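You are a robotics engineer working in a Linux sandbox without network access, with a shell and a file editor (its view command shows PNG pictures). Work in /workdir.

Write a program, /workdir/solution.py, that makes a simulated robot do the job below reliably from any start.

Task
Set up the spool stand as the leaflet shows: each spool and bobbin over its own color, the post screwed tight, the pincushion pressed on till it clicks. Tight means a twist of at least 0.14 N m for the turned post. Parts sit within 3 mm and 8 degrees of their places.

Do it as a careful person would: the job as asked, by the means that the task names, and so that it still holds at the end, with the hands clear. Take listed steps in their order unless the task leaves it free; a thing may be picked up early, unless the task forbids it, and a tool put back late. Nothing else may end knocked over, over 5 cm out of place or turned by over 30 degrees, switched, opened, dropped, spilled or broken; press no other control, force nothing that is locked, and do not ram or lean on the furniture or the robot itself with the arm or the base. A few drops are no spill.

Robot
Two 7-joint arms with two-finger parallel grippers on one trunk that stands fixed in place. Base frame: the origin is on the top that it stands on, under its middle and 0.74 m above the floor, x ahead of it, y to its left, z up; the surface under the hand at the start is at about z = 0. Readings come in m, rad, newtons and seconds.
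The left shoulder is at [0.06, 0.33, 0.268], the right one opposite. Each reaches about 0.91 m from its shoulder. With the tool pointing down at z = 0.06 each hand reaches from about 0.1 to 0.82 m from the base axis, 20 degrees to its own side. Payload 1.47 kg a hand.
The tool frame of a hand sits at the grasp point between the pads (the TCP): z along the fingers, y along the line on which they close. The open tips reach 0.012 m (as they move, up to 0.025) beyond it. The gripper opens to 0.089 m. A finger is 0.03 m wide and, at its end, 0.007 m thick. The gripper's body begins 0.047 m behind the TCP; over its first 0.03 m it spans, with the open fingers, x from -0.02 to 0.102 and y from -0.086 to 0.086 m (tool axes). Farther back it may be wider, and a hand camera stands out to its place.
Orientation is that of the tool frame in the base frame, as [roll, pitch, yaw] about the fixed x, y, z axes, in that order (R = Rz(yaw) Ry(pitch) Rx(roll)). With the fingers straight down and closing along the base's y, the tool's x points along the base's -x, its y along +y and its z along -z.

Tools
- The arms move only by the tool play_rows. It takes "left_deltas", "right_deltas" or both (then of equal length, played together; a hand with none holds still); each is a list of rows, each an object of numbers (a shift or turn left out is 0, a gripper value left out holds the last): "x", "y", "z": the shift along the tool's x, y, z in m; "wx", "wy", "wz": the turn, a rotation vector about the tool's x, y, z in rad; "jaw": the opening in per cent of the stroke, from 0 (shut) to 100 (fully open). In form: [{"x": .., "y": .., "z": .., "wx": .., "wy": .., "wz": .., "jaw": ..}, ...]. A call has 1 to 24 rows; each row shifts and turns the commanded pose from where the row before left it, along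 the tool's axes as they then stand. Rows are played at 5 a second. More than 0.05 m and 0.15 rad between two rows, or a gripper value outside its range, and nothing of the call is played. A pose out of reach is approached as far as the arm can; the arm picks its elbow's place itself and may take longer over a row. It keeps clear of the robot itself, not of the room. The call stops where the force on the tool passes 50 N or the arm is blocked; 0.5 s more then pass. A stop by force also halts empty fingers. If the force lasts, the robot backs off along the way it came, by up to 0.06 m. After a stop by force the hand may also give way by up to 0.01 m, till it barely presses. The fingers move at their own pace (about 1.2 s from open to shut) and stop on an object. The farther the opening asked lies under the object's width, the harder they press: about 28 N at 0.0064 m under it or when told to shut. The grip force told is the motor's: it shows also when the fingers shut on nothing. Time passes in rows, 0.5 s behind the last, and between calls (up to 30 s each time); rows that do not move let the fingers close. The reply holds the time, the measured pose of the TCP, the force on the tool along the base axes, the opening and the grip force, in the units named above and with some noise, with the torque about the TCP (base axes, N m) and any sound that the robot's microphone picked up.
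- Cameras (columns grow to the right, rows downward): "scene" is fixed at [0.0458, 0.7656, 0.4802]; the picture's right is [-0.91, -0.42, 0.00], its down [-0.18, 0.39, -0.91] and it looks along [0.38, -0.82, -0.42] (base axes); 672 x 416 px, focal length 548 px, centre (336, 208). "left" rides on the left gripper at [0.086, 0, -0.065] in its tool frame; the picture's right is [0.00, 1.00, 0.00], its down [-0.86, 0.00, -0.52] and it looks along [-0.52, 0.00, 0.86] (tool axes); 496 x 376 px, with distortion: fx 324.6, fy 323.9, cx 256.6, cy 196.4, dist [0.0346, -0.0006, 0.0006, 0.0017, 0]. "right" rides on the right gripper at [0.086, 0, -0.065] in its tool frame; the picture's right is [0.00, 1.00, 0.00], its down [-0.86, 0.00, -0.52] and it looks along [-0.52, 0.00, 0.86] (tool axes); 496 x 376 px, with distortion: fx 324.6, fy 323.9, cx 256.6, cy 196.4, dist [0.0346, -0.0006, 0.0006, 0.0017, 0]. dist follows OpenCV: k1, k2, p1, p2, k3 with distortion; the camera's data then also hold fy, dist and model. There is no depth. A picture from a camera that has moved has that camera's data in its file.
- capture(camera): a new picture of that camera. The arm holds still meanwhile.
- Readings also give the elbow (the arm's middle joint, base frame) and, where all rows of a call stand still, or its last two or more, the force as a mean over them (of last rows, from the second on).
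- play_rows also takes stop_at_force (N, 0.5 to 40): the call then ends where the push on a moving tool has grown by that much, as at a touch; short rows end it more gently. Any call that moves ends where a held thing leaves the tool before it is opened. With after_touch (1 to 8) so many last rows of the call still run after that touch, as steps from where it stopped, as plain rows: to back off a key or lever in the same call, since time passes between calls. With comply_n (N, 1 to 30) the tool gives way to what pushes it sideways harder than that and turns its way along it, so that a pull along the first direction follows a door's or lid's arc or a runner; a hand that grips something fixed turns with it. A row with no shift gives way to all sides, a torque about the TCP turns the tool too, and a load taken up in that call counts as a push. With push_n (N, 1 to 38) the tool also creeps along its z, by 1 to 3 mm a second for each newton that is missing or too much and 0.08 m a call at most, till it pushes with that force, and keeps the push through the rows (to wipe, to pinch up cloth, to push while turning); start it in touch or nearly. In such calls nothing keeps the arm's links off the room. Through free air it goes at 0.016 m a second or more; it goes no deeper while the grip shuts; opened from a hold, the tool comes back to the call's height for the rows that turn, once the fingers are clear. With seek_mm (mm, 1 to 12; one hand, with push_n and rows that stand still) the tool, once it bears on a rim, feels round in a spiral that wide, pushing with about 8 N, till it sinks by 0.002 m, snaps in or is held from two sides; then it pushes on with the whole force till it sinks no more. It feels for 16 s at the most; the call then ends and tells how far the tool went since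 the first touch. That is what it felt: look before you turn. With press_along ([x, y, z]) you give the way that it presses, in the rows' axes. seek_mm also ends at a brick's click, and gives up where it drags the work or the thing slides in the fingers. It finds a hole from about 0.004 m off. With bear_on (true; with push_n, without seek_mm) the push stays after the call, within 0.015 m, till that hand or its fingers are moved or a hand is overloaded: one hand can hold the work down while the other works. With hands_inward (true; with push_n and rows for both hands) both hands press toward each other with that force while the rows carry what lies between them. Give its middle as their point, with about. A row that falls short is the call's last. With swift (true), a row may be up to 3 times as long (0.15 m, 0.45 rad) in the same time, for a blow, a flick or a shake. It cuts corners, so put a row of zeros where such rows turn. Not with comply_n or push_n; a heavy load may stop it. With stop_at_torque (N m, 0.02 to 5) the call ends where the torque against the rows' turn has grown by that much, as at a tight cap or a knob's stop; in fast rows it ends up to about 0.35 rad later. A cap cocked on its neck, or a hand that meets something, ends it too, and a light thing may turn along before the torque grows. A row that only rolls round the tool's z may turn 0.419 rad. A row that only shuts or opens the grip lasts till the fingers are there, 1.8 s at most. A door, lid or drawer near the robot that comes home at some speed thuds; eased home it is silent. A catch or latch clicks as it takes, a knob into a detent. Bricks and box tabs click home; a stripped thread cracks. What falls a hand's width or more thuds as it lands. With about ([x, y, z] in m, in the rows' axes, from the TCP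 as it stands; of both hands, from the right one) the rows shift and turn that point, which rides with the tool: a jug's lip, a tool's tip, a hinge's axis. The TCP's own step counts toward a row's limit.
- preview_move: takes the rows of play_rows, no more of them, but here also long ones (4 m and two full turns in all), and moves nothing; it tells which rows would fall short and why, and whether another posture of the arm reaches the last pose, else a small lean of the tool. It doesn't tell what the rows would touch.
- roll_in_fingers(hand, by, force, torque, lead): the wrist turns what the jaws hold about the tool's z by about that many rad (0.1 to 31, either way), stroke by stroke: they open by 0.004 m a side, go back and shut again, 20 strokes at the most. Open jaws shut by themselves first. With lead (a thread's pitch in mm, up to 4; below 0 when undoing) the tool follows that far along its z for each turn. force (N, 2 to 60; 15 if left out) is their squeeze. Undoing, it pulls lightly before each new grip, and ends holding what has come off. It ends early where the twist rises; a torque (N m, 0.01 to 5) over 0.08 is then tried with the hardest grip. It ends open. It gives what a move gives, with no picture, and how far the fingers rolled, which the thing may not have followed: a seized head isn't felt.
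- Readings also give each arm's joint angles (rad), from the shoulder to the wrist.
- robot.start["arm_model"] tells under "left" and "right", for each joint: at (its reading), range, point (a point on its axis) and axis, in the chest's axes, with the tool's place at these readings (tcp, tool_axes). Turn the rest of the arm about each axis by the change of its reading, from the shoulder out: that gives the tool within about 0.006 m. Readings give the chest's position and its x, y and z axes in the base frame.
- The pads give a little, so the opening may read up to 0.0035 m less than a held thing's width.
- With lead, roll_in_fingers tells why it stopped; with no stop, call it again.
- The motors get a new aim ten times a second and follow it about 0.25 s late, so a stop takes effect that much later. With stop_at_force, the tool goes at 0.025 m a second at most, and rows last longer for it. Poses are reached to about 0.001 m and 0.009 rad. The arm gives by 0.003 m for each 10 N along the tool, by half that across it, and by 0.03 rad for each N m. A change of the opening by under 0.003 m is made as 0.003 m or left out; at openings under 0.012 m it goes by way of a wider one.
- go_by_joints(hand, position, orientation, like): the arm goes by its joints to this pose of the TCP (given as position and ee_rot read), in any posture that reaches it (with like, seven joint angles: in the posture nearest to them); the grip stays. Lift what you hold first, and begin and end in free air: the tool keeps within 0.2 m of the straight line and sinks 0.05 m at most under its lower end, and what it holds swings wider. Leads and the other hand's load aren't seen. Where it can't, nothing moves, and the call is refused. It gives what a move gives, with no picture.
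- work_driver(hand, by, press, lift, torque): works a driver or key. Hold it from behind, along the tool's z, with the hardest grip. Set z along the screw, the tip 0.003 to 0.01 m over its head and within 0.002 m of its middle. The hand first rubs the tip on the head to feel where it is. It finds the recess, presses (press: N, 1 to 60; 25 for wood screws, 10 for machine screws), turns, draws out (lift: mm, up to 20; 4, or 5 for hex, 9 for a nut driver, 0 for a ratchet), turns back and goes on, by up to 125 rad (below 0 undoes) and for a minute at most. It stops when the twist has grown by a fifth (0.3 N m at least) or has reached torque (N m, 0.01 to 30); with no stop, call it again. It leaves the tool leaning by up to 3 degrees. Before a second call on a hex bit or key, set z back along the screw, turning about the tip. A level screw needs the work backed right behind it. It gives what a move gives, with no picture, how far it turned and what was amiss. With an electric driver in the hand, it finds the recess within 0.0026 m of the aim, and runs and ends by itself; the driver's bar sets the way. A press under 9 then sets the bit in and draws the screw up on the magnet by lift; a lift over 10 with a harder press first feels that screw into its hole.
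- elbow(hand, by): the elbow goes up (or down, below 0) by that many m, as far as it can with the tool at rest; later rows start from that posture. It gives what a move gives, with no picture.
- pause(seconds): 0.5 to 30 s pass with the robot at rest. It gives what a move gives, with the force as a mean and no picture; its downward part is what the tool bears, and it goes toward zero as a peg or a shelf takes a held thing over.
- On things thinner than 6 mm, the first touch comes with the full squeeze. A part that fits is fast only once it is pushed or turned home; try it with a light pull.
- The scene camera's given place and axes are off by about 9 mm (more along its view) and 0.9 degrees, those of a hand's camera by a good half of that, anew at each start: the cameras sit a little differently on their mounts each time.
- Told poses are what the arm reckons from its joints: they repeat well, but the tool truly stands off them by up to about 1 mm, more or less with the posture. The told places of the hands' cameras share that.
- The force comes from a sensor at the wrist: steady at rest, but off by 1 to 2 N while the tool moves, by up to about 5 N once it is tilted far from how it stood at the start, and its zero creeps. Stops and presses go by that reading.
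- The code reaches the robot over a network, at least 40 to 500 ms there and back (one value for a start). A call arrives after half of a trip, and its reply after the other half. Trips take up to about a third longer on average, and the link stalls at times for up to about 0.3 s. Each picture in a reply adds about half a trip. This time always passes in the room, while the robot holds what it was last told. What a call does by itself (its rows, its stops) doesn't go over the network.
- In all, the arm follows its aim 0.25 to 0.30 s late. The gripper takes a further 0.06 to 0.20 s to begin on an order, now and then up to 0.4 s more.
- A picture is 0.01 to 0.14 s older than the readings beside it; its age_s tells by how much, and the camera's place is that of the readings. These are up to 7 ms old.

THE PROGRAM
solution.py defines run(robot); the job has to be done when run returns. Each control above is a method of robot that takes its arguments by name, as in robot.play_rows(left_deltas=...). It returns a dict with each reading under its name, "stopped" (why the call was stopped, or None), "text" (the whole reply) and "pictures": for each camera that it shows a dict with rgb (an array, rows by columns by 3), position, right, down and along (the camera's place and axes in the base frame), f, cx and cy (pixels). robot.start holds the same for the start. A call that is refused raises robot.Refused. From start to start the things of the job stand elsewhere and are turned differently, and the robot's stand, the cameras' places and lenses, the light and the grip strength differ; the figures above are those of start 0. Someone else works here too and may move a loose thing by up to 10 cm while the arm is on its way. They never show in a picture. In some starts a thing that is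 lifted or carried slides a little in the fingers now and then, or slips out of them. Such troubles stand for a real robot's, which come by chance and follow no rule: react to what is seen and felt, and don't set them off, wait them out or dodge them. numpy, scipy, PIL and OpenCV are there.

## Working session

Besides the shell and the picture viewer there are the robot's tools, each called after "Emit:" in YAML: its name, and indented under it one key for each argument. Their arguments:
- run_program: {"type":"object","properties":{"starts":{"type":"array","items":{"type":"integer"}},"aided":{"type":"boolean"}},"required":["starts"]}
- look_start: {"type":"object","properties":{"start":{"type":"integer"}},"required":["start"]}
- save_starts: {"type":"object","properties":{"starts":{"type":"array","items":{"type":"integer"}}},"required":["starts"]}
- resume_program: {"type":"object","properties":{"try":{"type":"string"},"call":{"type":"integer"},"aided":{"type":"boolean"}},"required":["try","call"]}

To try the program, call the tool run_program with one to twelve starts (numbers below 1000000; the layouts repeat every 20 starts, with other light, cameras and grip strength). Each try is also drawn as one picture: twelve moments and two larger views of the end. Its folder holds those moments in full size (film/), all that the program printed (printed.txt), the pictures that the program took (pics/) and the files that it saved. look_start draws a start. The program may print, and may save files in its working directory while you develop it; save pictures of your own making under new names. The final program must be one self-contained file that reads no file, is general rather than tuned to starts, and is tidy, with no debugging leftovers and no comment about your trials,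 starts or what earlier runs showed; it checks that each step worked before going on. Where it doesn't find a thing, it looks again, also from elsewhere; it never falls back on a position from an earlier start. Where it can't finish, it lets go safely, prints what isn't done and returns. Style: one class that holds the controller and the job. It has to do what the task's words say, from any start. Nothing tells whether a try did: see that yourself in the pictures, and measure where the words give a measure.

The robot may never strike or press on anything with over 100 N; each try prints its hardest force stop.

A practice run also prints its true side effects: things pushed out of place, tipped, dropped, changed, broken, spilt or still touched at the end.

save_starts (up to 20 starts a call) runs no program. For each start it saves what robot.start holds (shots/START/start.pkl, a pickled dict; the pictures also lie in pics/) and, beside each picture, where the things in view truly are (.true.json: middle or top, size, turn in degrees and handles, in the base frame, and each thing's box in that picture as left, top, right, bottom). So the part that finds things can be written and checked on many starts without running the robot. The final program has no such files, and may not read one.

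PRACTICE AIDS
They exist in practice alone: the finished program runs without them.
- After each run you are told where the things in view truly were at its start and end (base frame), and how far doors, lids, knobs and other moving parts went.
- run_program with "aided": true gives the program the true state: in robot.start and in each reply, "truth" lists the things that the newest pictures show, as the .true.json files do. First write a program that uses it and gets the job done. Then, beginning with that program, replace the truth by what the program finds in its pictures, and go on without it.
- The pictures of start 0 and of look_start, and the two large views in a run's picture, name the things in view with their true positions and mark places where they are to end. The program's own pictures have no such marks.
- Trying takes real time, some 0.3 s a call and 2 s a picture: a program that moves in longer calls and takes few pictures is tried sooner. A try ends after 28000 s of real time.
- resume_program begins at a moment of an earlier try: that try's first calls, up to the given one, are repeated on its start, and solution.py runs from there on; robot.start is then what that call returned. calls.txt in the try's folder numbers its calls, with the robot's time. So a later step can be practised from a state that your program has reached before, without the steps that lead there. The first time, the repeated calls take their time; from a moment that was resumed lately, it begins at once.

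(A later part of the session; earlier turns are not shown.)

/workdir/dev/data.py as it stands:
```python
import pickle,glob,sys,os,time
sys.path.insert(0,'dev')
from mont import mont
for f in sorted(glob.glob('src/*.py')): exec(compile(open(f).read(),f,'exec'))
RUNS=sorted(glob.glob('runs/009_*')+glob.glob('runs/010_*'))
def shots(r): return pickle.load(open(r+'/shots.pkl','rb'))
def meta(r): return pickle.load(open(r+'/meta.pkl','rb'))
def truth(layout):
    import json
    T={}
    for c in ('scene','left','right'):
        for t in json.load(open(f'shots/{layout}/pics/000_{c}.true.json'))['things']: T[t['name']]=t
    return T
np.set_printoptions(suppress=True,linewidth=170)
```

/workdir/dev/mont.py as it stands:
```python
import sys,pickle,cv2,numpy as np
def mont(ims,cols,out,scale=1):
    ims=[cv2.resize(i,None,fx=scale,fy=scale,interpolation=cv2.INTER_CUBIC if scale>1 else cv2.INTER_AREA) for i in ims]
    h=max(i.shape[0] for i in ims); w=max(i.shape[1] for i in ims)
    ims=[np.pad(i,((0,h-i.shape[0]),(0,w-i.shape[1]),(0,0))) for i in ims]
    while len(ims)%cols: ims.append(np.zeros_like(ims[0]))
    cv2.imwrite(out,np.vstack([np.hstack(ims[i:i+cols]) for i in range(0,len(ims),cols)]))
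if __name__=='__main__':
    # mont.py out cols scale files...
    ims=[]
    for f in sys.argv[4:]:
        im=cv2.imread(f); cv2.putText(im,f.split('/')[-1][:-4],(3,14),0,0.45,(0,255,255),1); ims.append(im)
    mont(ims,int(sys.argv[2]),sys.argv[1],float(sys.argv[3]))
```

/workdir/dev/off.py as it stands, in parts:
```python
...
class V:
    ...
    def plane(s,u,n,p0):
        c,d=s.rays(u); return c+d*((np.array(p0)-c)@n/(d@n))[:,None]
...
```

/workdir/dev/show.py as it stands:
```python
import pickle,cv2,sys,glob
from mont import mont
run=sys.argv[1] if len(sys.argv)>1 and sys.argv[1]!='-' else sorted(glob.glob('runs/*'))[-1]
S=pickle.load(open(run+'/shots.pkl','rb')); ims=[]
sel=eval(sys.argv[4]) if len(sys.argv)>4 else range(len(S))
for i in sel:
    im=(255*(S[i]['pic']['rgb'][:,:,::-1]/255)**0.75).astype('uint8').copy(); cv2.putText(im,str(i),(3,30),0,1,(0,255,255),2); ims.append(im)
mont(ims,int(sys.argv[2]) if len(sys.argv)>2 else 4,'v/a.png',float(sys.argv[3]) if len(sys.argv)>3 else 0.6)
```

```bash
cd /workdir && python dev/show.py runs/010_start30 4 0.85 >/dev/null 2>&1; python - <<'E'
exec(open('dev/data.py').read())
S=shots('runs/010_start30')
print([(s['cam'],s['tag']) for s in S])
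print({k:(v if k!='rgb' else v.shape) for k,v in S[0]['pic'].items()})
print(meta('runs/010_start30')['T'])
E
```

```text
[('right', 'survey'), ('right', 'survey'), ('right', 'survey'), ('right', 'cal'), ('right', 'cal'), ('right', 'cal'), ('right', 'cal'), ('right', 'cal'), ('right', 'turned post'), ('right', 'turned post'), ('left', 'survey'), ('left', 'survey'), ('left', 'survey'), ('left', 'cal'), ('left', 'cal'), ('left', 'cal'), ('left', 'cal'), ('left', 'cal'), ('left', 'blue bobbin'), ('left', 'blue bobbin'), ('left', 'blue quilting spool'), ('left', 'blue quilting spool'), ('left', 'red bobbin'), ('left', 'red quilting spool'), ('left', 'red quilting spool'), ('left', 'yellow bobbin'), ('left', 'yellow quilting spool'), ('left', 'yellow quilting spool')]
{'position': array([ 0.1599, -0.1693,  0.3401]), 'right': array([0.0016, 1.    , 0.001 ]), 'down': array([ 0.8287, -0.002 ,  0.5598]), 'along': array([ 0.5598,  0.    , -0.8287]), 'f': 324.6, 'cx': 256.6, 'cy': 196.4, 'fy': 323.9, 'dist': array([ 0.0346, -0.0006,  0.0006,  0.0017,  0.    ]), 'model': 'radial', 'age_s': 0.041, 'rgb': (376, 496, 3)}
{'spool stand base': {'name': 'spool stand base', 'centre': [0.321, -0.016, 0.041], 'size': [0.142, 0.142, 0.081], 'yaw': 0.0, 'tilt': 0, 'foot_top_z': [0.0, 0.081]}, 'red quilting spool': {'name': 'red quilting spool', 'centre': [0.275, 0.269, 0.029], 'size': [0.03, 0.03, 0.042], 'yaw': -114.0, 'tilt': 0, 'foot_top_z': [0.008, 0.05]}, 'red bobbin': {'name': 'red bobbin', 'centre': [0.243, 0.221, 0.01], 'size': [0.02, 0.02, 0.012], 'yaw': -103.0, 'tilt': 34, 'foot_top_z': [-0.001, 0.022]}, 'yellow quilting spool': {'name': 'yellow quilting spool', 'centre': [0.377, 0.232, 0.029], 'size': [0.03, 0.03, 0.042], 'yaw': -164.0, 'tilt': 0, 'foot_top_z': [0.008, 0.05]}, 'yellow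 bobbin': {'name': 'yellow bobbin', 'centre': [0.244, 0.329, 0.01], 'size': [0.02, 0.02, 0.012], 'yaw': -139.0, 'tilt': 90, 'foot_top_z': [-0.005, 0.024]}, 'blue quilting spool': {'name': 'blue quilting spool', 'centre': [0.288, 0.125, 0.029], 'size': [0.03, 0.03, 0.042], 'yaw': -114.0, 'tilt': 0, 'foot_top_z': [0.008, 0.05]}, 'blue bobbin': {'name': 'blue bobbin', 'centre': [0.415, 0.183, 0.011], 'size': [0.02, 0.02, 0.012], 'yaw': -121.0, 'tilt': 40, 'foot_top_z': [-0.003, 0.025]}, 'turned post': {'name': 'turned post', 'centre': [0.39, -0.235, 0.021], 'size': [0.028, 0.027, 0.099], 'yaw': -21.0, 'tilt': 90, 'foot_top_z': [0.007, 0.035]}, 'tomato pincushion': {'name': 'tomato pincushion', 'centre': [0.207, -0.212, 0.023], 'size': [0.052, 0.052, 0.048], 'yaw': 76.0, 'tilt': 77, 'foot_top_z': [-0.018, 0.064]}, 'spool stand leaflet': {'name': 'spool stand leaflet', 'centre': [0.556, 0.009, 0.133], 'size': [0.42, 0.193, 0.265], 'yaw': -88.0, 'tilt': 0, 'foot_top_z': [0.0, 0.265]}, 'pincushion board': {'name': 'pincushion board', 'centre': [0.328, -0.218, 0.004], 'size': [0.16, 0.16, 0.008], 'yaw': -99.0, 'tilt': 0, 'foot_top_z': [0.0, 0.008]}, 'quilting thread board': {'name': 'quilting thread board', 'centre': [0.33, 0.21, 0.004], 'size': [0.22, 0.16, 0.008], 'yaw': -90.0, 'tilt': 0, 'foot_top_z': [0.0, 0.008]}}
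```

View /workdir/v/a.png

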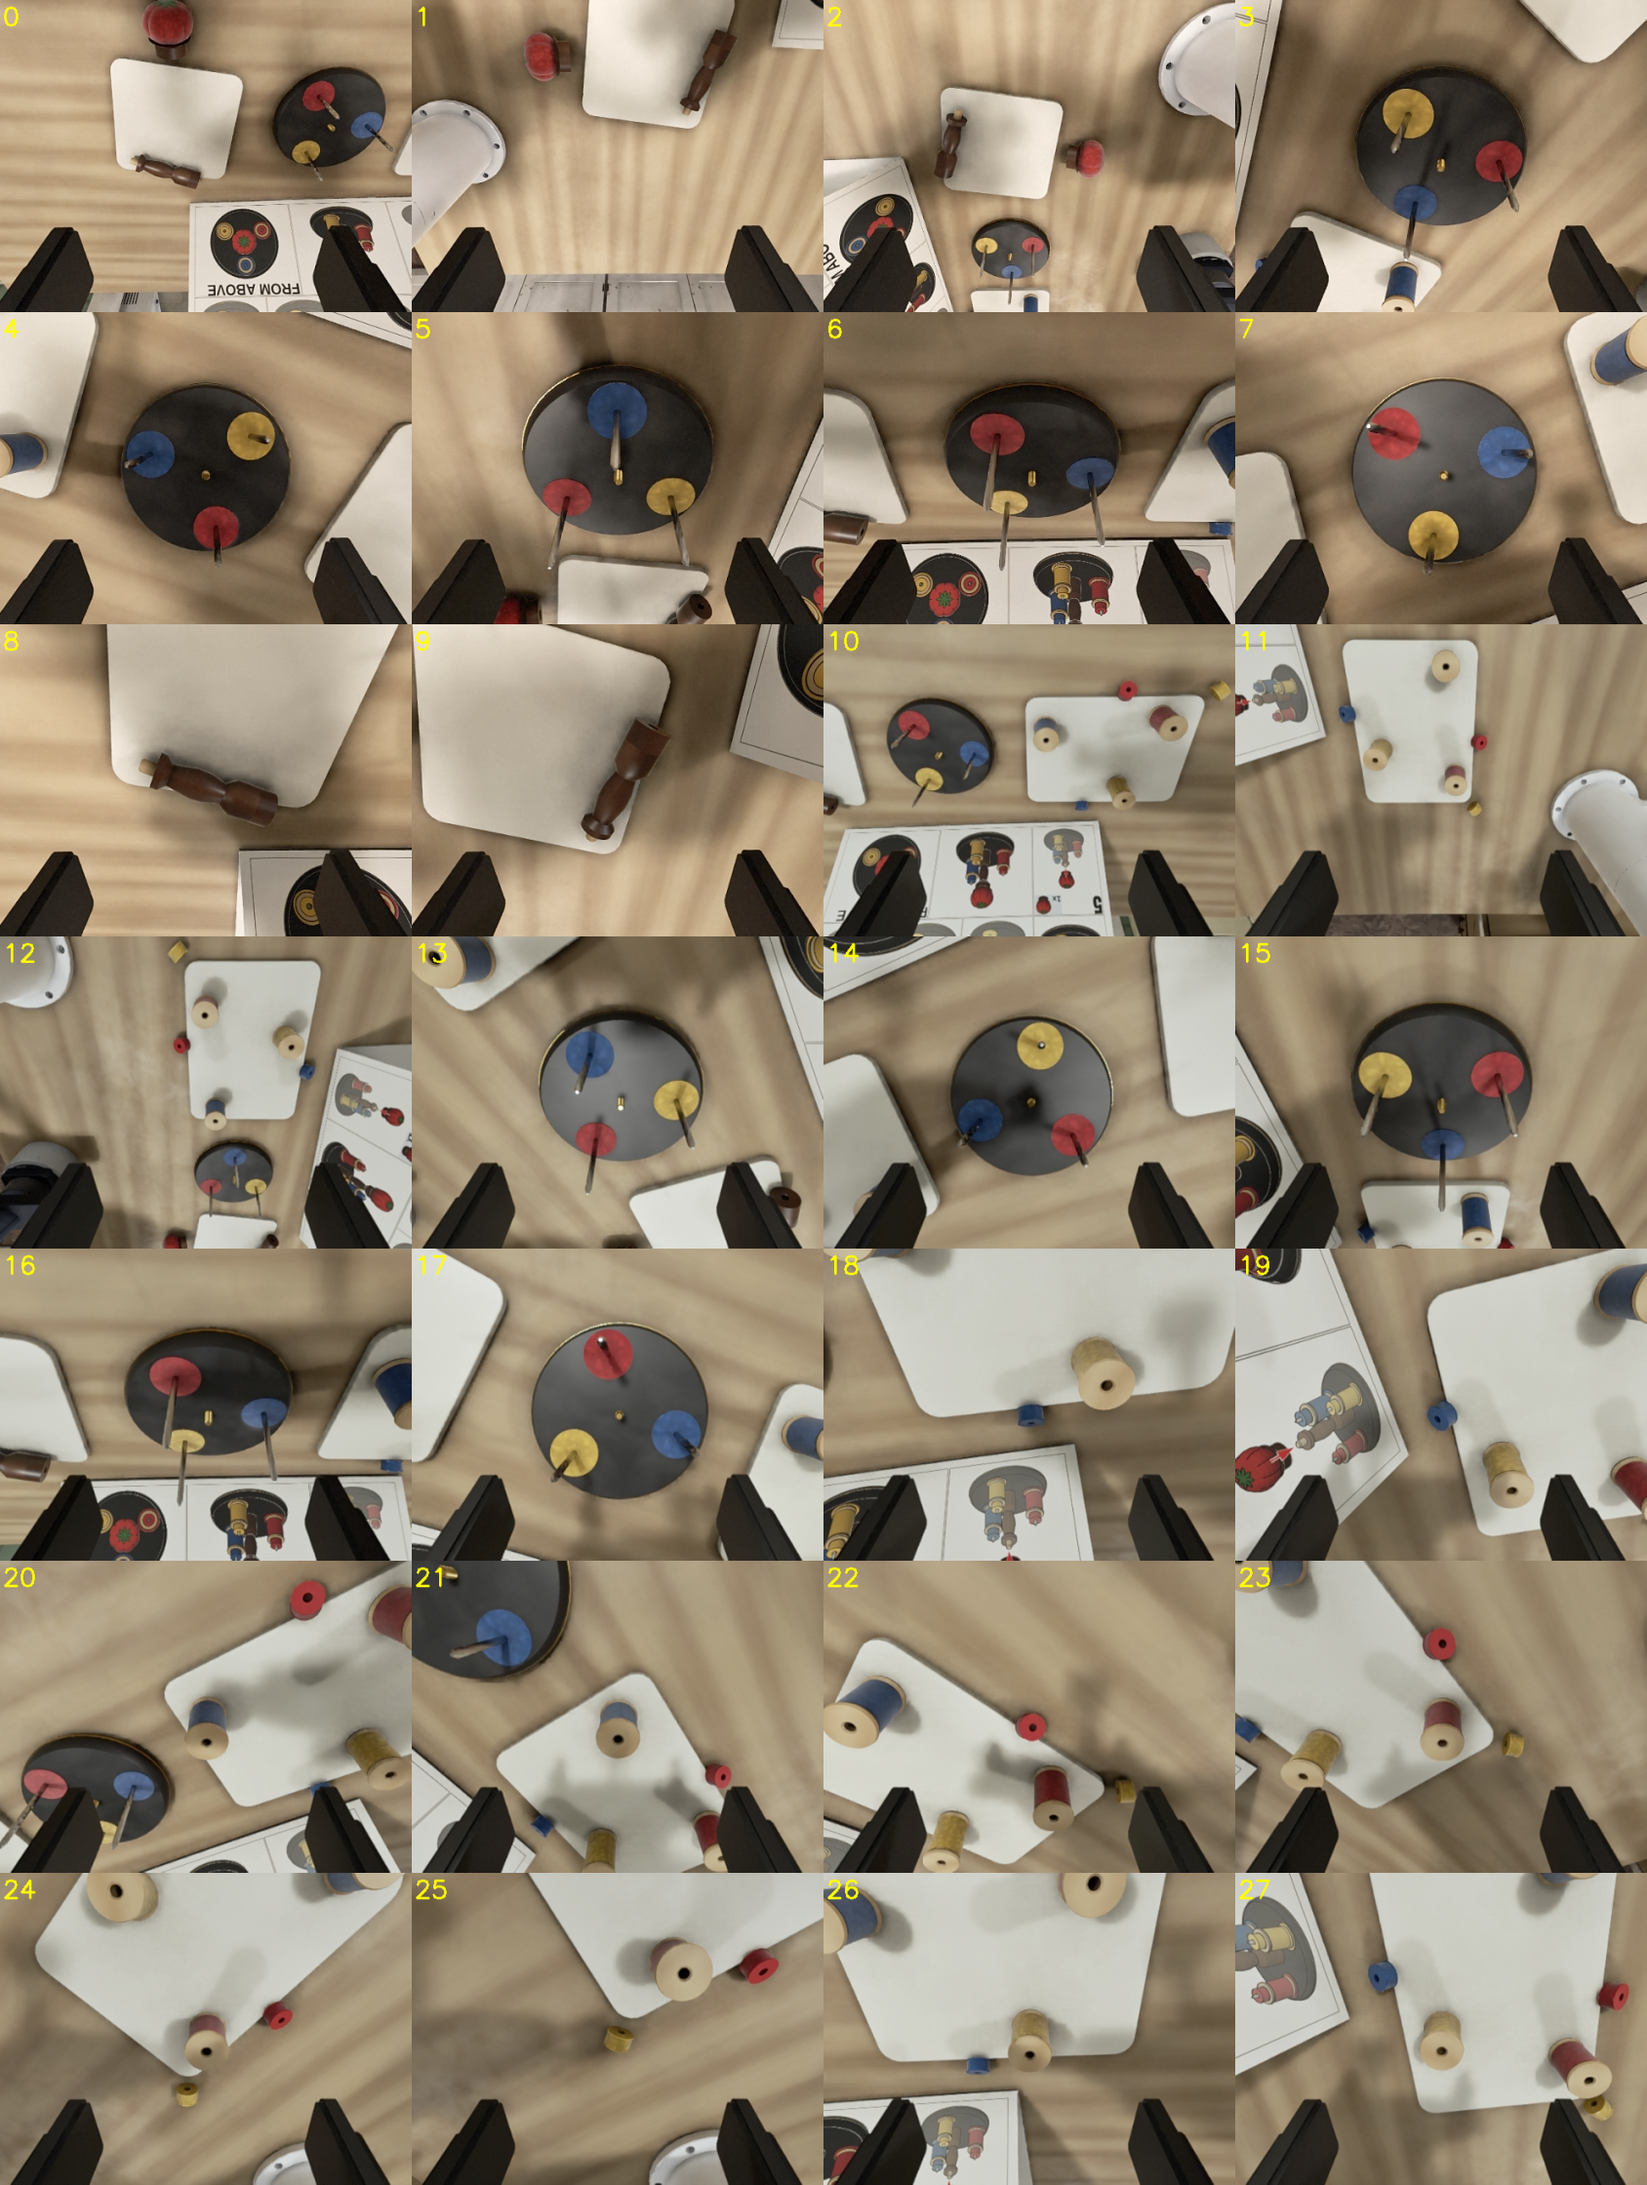

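```bash
cd /workdir && cat > src/1_basics.py <<'E'
"""Set up the spool stand in the leaflet's order: post, spools, bobbins, pincushion.

The hand cameras are calibrated on the stand's coloured pads, and every part is
measured by fitting its outline to the pictures. Grasps and arm postures are chosen
against a model of the table's things. Each step is checked by feel and by sight.
All lengths are in metres and all poses in the base frame, unless said otherwise.
"""
from itertools import product
from types import SimpleNamespace as Record

import cv2
import numpy as np
from scipy.optimize import least_squares
from scipy.spatial.transform import Rotation

HANDS = ("left", "right")
COLOURS = ("red", "yellow", "blue")
UP = np.array([0.0, 0.0, 1.0])
STROKE = 0.0888

BASE_RADIUS, BASE_TOP = 0.071, 0.018
PAD_RING, PAD_RADIUS, PAD_TOP = 0.046, 0.0187, 0.019
PIN_TOP, STUD_TOP = 0.081, 0.030
BOARD_SIZES, BOARD_TOP = ((0.22, 0.16), (0.16, 0.16)), 0.008
LEAFLET_WIDTH, LEAFLET_LENGTH, LEAFLET_LEAN = 0.42, 0.30, 0.49

# Each kind of part is a turned shape about its middle, z up as on the finished stand. Its
# profile holds (z, radius, finish from here on) in mm; the finish "own" is the part's colour.
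# seat is the height of its middle on the stand.
KINDS = {
    "spool": Record(seat=0.040, reversible=True, profile=[
        (-21, 0, "hole"), (-21, 3.1, "wood"), (-21, 15, "wood"), (-17.7, 15, "wood"),
        (-17.7, 13.9, "own"), (17.7, 13.9, "wood"), (17.7, 15, "wood"), (21, 15, "wood"),
        (21, 3.1, "hole"), (21, 0, "")]),
    "bobbin": Record(seat=0.067, reversible=True, profile=[
        (-6, 0, "hole"), (-6, 3, "own"), (-6, 10, "own"), (6, 10, "own"), (6, 3, "hole"), (6, 0, "")]),
    "post": Record(seat=0.0675, reversible=False, profile=[
        (-49.5, 0, "own"), (-49.5, 13, "own"), (-18.5, 13, "own"), (-10.5, 7.8, "own"), (4, 10.6, "own"),
        (11, 10.6, "own"), (30, 7.7, "own"), (35, 12.5, "own"), (40.5, 12.5, "own"), (40.5, 4.5, "wood"),
        (49.5, 4.5, "wood"), (49.5, 0, "")]),
    "cushion": Record(seat=0.131, reversible=False, profile=[
        (-24, 0, "brown"), (-24, 16.5, "brown"), (-12, 16.5, "brown"), (-10, 21.3, "brown"),
        (-8, 21.3, "own"), (-2, 23.8, "own"), (3, 25.4, "own"), (9, 25.4, "own"), (15, 23, "own"),
        (20, 18, "own"), (23, 11.5, "green"), (24, 7, "green"), (24, 0, "")]),
}


def unit(v):
    v = np.asarray(v, float)
    return v / np.maximum(np.linalg.norm(v, axis=-1, keepdims=True), 1e-12)


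def turn(vector):
    return Rotation.from_rotvec(vector).as_matrix()


def heading(angle):
    """Level unit vectors at these angles from the base's x."""
    return np.stack([np.cos(angle), np.sin(angle), np.zeros_like(angle, dtype=float)], axis=-1)


def frame_about(axis):
    """Axes, as columns, with this z and a level x."""
    level = unit(np.cross(UP, axis) + [1e-9, 0.0, 0.0])
    return np.stack([level, np.cross(axis, level), axis], axis=-1)


def angle_between(a, b):
    return float(np.arccos(np.clip(np.dot(a, b), -1.0, 1.0)))


def pointing_down(yaw, lean=0.0):
    """Tool axes with the camera on the side `yaw`, the hand leaning to that side by `lean`."""
    x = heading(yaw)
    return np.column_stack([x, np.cross(x, UP), -UP]) @ turn([0.0, -lean, 0.0])


def tip_reach(opening):
    """How far the fingertips stand beyond the tool point at this opening."""
    return np.sqrt(0.055 ** 2 - (opening / 2 - 0.0089) ** 2) - 0.030


def finger_corners(opening, side):
    """The corners of one finger in the tool frame."""
    tip = tip_reach(opening)
    return np.array([(x, side * (opening / 2 + y), tip - z) for x in (-0.015, 0.015)
                     for y, z in ((0, 0), (0.007, 0), (0.013, 0.012), (0.016, 0.06), (0, 0.06))])


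def mesh(profile, segments, step):
    """Faces and edges of a turned shape, cut into so many segments and into rings `step` apart."""
    rings = []
    for (z0, r0, finish), (z1, r1, _) in zip(profile, profile[1:]):
        count = int(np.ceil(np.hypot(z1 - z0, r1 - r0) / 1e3 / step))
        rings += [(z0 + (z1 - z0) * i / count, r0 + (r1 - r0) * i / count, finish) for i in range(count)]
    z, r = np.array([ring[:2] for ring in rings] + [profile[-1][:2]]).T[..., None, None] / 1e3
    finish = np.repeat([ring[2] for ring in rings], segments).reshape(-1, segments)
    corners = r * heading(np.linspace(0, 2 * np.pi, segments + 1)) + z * UP
    round_it, up_it = np.diff(corners, axis=1), np.diff(corners, axis=0)
    area = np.cross(round_it[1:] + round_it[:-1], up_it[:, 1:] + up_it[:, :-1]) / 4
    normal, ring_middle = unit(area), corners[:, :-1] + round_it / 2
    crease = (np.sum(normal[1:] * normal[:-1], axis=-1) < 0.5) | (finish[1:] != finish[:-1])

    def both(on_rings, on_seams):
        return np.concatenate([a.reshape(-1, *a.shape[2:]) for a in (on_rings, on_seams)])

    return Record(
        faces=((ring_middle[1:] + ring_middle[:-1]) / 2).reshape(-1, 3), area=area.reshape(-1, 3),
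        finish=finish.ravel(), edges=both(ring_middle[1:-1], (corners[:-1] + up_it / 2)[:, :-1]),
        run=both(round_it[1:-1], up_it[:, :-1]), crease=both(crease, np.zeros(finish.shape, bool)),
        one_side=both(normal[1:], normal), other_side=both(normal[:-1], np.roll(normal, 1, axis=1)))


for shape in KINDS.values():
    shape.z, shape.r = np.array([point[:2] for point in shape.profile]).T / 1e3
    shape.half, shape.radius = shape.z.max(), shape.r.max()
    shape.coarse = mesh(shape.profile, 14, shape.radius / 2.4)
    shape.fine = mesh(shape.profile, 48, 0.0025)


def hang(kind, axis):
    """How far a part with this axis reaches below its middle."""
    rise = np.asarray(axis)[..., 2, None]
    return np.max(KINDS[kind].r * np.sqrt(np.maximum(1 - rise ** 2, 0)) - KINDS[kind].z * rise, axis=-1)


def girth(kind, z):
    """A part's radius at these heights above its middle."""
    shape = KINDS[kind]
    return np.interp(z, shape.z + 1e-9 * np.arange(len(shape.z)), shape.r)


E
cat > src/2_vision.py <<'E'
def white_of(pictures):
    """A camera's colour cast, from the brightest pale pixels of its pictures."""
    pixels = np.concatenate([picture["rgb"][::3, ::3].reshape(-1, 3) for picture in pictures]).astype(float)
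    pixels = pixels[pixels.max(axis=1) < 252]
    palest = np.median(pixels[pixels.min(axis=1) >= np.quantile(pixels.min(axis=1), 0.92)], axis=0)
    return palest / palest.mean()


def shades_of(tone):
    """How much each pixel looks like each finish, from 0 to 1."""
    def over(value, width=0.05):
        return np.clip(0.5 + value / (2 * width), 0, 1)

    light = tone.mean(axis=-1) - np.quantile(tone.mean(axis=-1), 0.7)
    warm, sunny = tone[..., 0] - tone[..., 1], tone[..., 1] - tone[..., 2]
    yellow = over(sunny - 1.7 * np.maximum(warm, 0.08) - 0.19, 0.07) * over(warm + 0.1)
    ruddy = over(0.42 * warm - sunny)
    brown = over(warm - 0.17) * (1 - ruddy) * over(1.2 * warm - sunny) * over(-light - 0.35, 0.15)
    grey = over(0.19 - np.hypot(warm, sunny - 0.02), 0.04)
    return {"red": over(warm - 0.3, 0.08) * ruddy, "yellow": yellow, "brown": brown,
            "blue": over(-warm - sunny - 0.28, 0.08) * over(-sunny - 0.08),
            "green": over(-warm - 0.12) * over(sunny - 0.12),
            "wood": (1 - grey) * over(warm) * over(sunny - 0.8 * warm) * (1 - yellow) * (1 - brown),
            "white": grey * over(light + 0.6, 0.15), "hole": np.full_like(warm, 0.5),
            "black": over(-light - 0.45, 0.15) * over(0.3 - np.hypot(warm, sunny))}


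def make_view(picture, camera, opening):
    """A hand camera's picture, freed of distortion and colour cast."""
    lens = np.array([[picture["f"], 0, picture["cx"]], [0, picture.get("fy", picture["f"]), picture["cy"]], [0, 0, 1]])
    height, width = picture["rgb"].shape[:2]
    bend = np.asarray(picture.get("dist", np.zeros(5)), float)
    columns, rows = cv2.initUndistortRectifyMap(lens, bend, None, lens, (width, height), cv2.CV_32FC1)
    rgb = cv2.remap((picture["rgb"] / camera.white).astype(np.float32), columns, rows, cv2.INTER_CUBIC,
                    borderMode=cv2.BORDER_REPLICATE)
    rgb = np.maximum(cv2.GaussianBlur(rgb, (0, 0), 0.7), 0)
    axes = told_axes(picture) @ camera.told_axes.T
    view = Record(lens=lens, rgb=rgb, shade=shades_of(np.log(rgb + 8)), opening=opening, tool_axes=axes,
                  tool_at=picture["position"] - axes @ camera.told_at,
                  framed=(columns > 2) & (columns < width - 3) & (rows > 2) & (rows < height - 3))
    place_view(view, camera)
    return view


def told_axes(picture):
    return Rotation.from_matrix(np.column_stack([picture[key] for key in ("right", "down", "along")])).as_matrix()


def camera_pose(view, camera, error):
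    """Where a view was taken from, if the camera sits off its told mount by `error`."""
    return (view.tool_at + view.tool_axes @ (camera.told_at + error[:3]),
            view.tool_axes @ turn(error[3:]) @ camera.told_axes)


def place_view(view, camera):
    """Give a view the camera's calibrated pose, and blank out the fingers."""
    view.at, view.axes = camera_pose(view, camera, camera.error)
    view.clear = view.framed.astype(np.float32)
    for side in (-1, 1):
        blank_out(view, view.tool_at + finger_corners(view.opening, side) @ view.tool_axes.T)


def blank_out(view, points, margin=3):
    """Mark all that lies within the outline of these points as hidden in a view."""
    points = points[(points - view.at) @ view.axes[:, 2] > 0.01]
    if len(points) >= 3:
        outline = cv2.convexHull(np.clip(project(view, points), -4000, 4000).astype(np.int32))
        cv2.fillConvexPoly(view.clear, outline, 0.0)
        cv2.polylines(view.clear, [outline], True, 0.0, 2 * margin)


def project(view, points, pose=None):
    at, axes = pose or (view.at, view.axes)
    seen = (points - at) @ (axes @ view.lens.T)
    return seen[..., :2] / np.maximum(seen[..., 2:], 1e-3)


def rays(view, pixels):
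    return np.concatenate([pixels, np.ones_like(pixels[..., :1])], axis=-1) @ (view.axes @ np.linalg.inv(view.lens)).T


def on_level(view, pixels, height):
    """Where the lines of sight through these pixels meet a level plane."""
    way = rays(view, np.asarray(pixels, float))
    return view.at + way * ((height - view.at[2]) / np.minimum(way[..., 2], -0.05))[..., None]


def sample(image, pixels):
    """An image's values at rows of pixel places; 0 outside of it."""
    return cv2.remap(image, pixels.astype(np.float32), None, cv2.INTER_LINEAR)


def blobs(view, colour, height):
    """The patches of a colour, each with its pixel, its place at that height and its true area."""
    mask = (view.shade[colour] * view.clear > 0.5).astype(np.uint8)
    mask = cv2.morphologyEx(mask, cv2.MORPH_OPEN, np.ones((3, 3), np.uint8))
    mask = cv2.morphologyEx(mask, cv2.MORPH_CLOSE, cv2.getStructuringElement(cv2.MORPH_ELLIPSE, (7, 7)))
    _, _, stats, middles = cv2.connectedComponentsWithStats(mask)
    found = []
    for size, pixel in zip(stats[1:, cv2.CC_STAT_AREA], middles[1:]):
        at = on_level(view, pixel, height)
        found.append(Record(pixel=pixel, at=at, area=size * ((at - view.at) @ view.axes[:, 2] / view.lens[0, 0]) ** 2))
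    return found


E
cat > dev/data.py <<'E'
import pickle,glob,sys,os,time
sys.path.insert(0,'dev')
from mont import mont
for f in sorted(glob.glob('src/*.py')): exec(compile(open(f).read(),f,'exec'))
RUNS=sorted(glob.glob('runs/009_*')+glob.glob('runs/010_*'))
def shots(r): return pickle.load(open(r+'/shots.pkl','rb'))
def meta(r): return pickle.load(open(r+'/meta.pkl','rb'))
def truth(layout):
    import json
    T={}
    for c in ('scene','left','right'):
        for t in json.load(open(f'shots/{layout}/pics/000_{c}.true.json'))['things']: T[t['name']]=t
    return T
np.set_printoptions(suppress=True,linewidth=170)
CAMERA_AT = np.array([0.0858, 0.0, -0.0651])
CAMERA_AXES = Rotation.from_matrix(np.array([[0.0, -0.8563, -0.5165], [1.0, 0.0, 0.0], [0.0, -0.5165, 0.8563]])).as_matrix()
def load(r,errors=None):
    S=shots(r); cams={}
    for h in HANDS:
        cams[h]=Record(told_at=CAMERA_AT,told_axes=CAMERA_AXES,error=np.zeros(6) if errors is None else errors[h],white=white_of([s['pic'] for s in S if s['cam']==h and s['tag']=='survey']))
    V=[]
    for s in S:
        v=make_view(s['pic'],cams[s['cam']],s['state'][s['cam']+'_grip_width']); v.hand=s['cam']; v.tag=s['tag']; v.truth=s['truth']; V.append(v)
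    return V,cams
PAL=dict(red=(0,0,255),yellow=(0,255,255),blue=(255,80,0),green=(0,200,0),brown=(200,0,200),wood=(90,130,160),white=(255,255,255),black=(60,60,60))
def paint(v):
    im=sum(v.shade[k][...,None]*np.array(c) for k,c in PAL.items())
    return np.clip(im*(0.4+0.6*v.clear[...,None]),0,255).astype(np.uint8)
def bgr(v,g=0.75): return (255*np.clip(v.rgb[:,:,::-1]/255,0,1)**g).astype(np.uint8).copy()
E
cat > dev/t1.py <<'E'
exec(open('dev/data.py').read())
ims=[]
for r in RUNS:
    V,c=load(r); sv=[v for v in V if v.tag=='survey']
    for v in (sv[0],sv[3]): ims+=[bgr(v),paint(v)]
mont(ims[:24],4,'v/a.png',0.8); mont(ims[24:],4,'v/b.png',0.8)
E
python dev/t1.py
```

```text
(no output)
```

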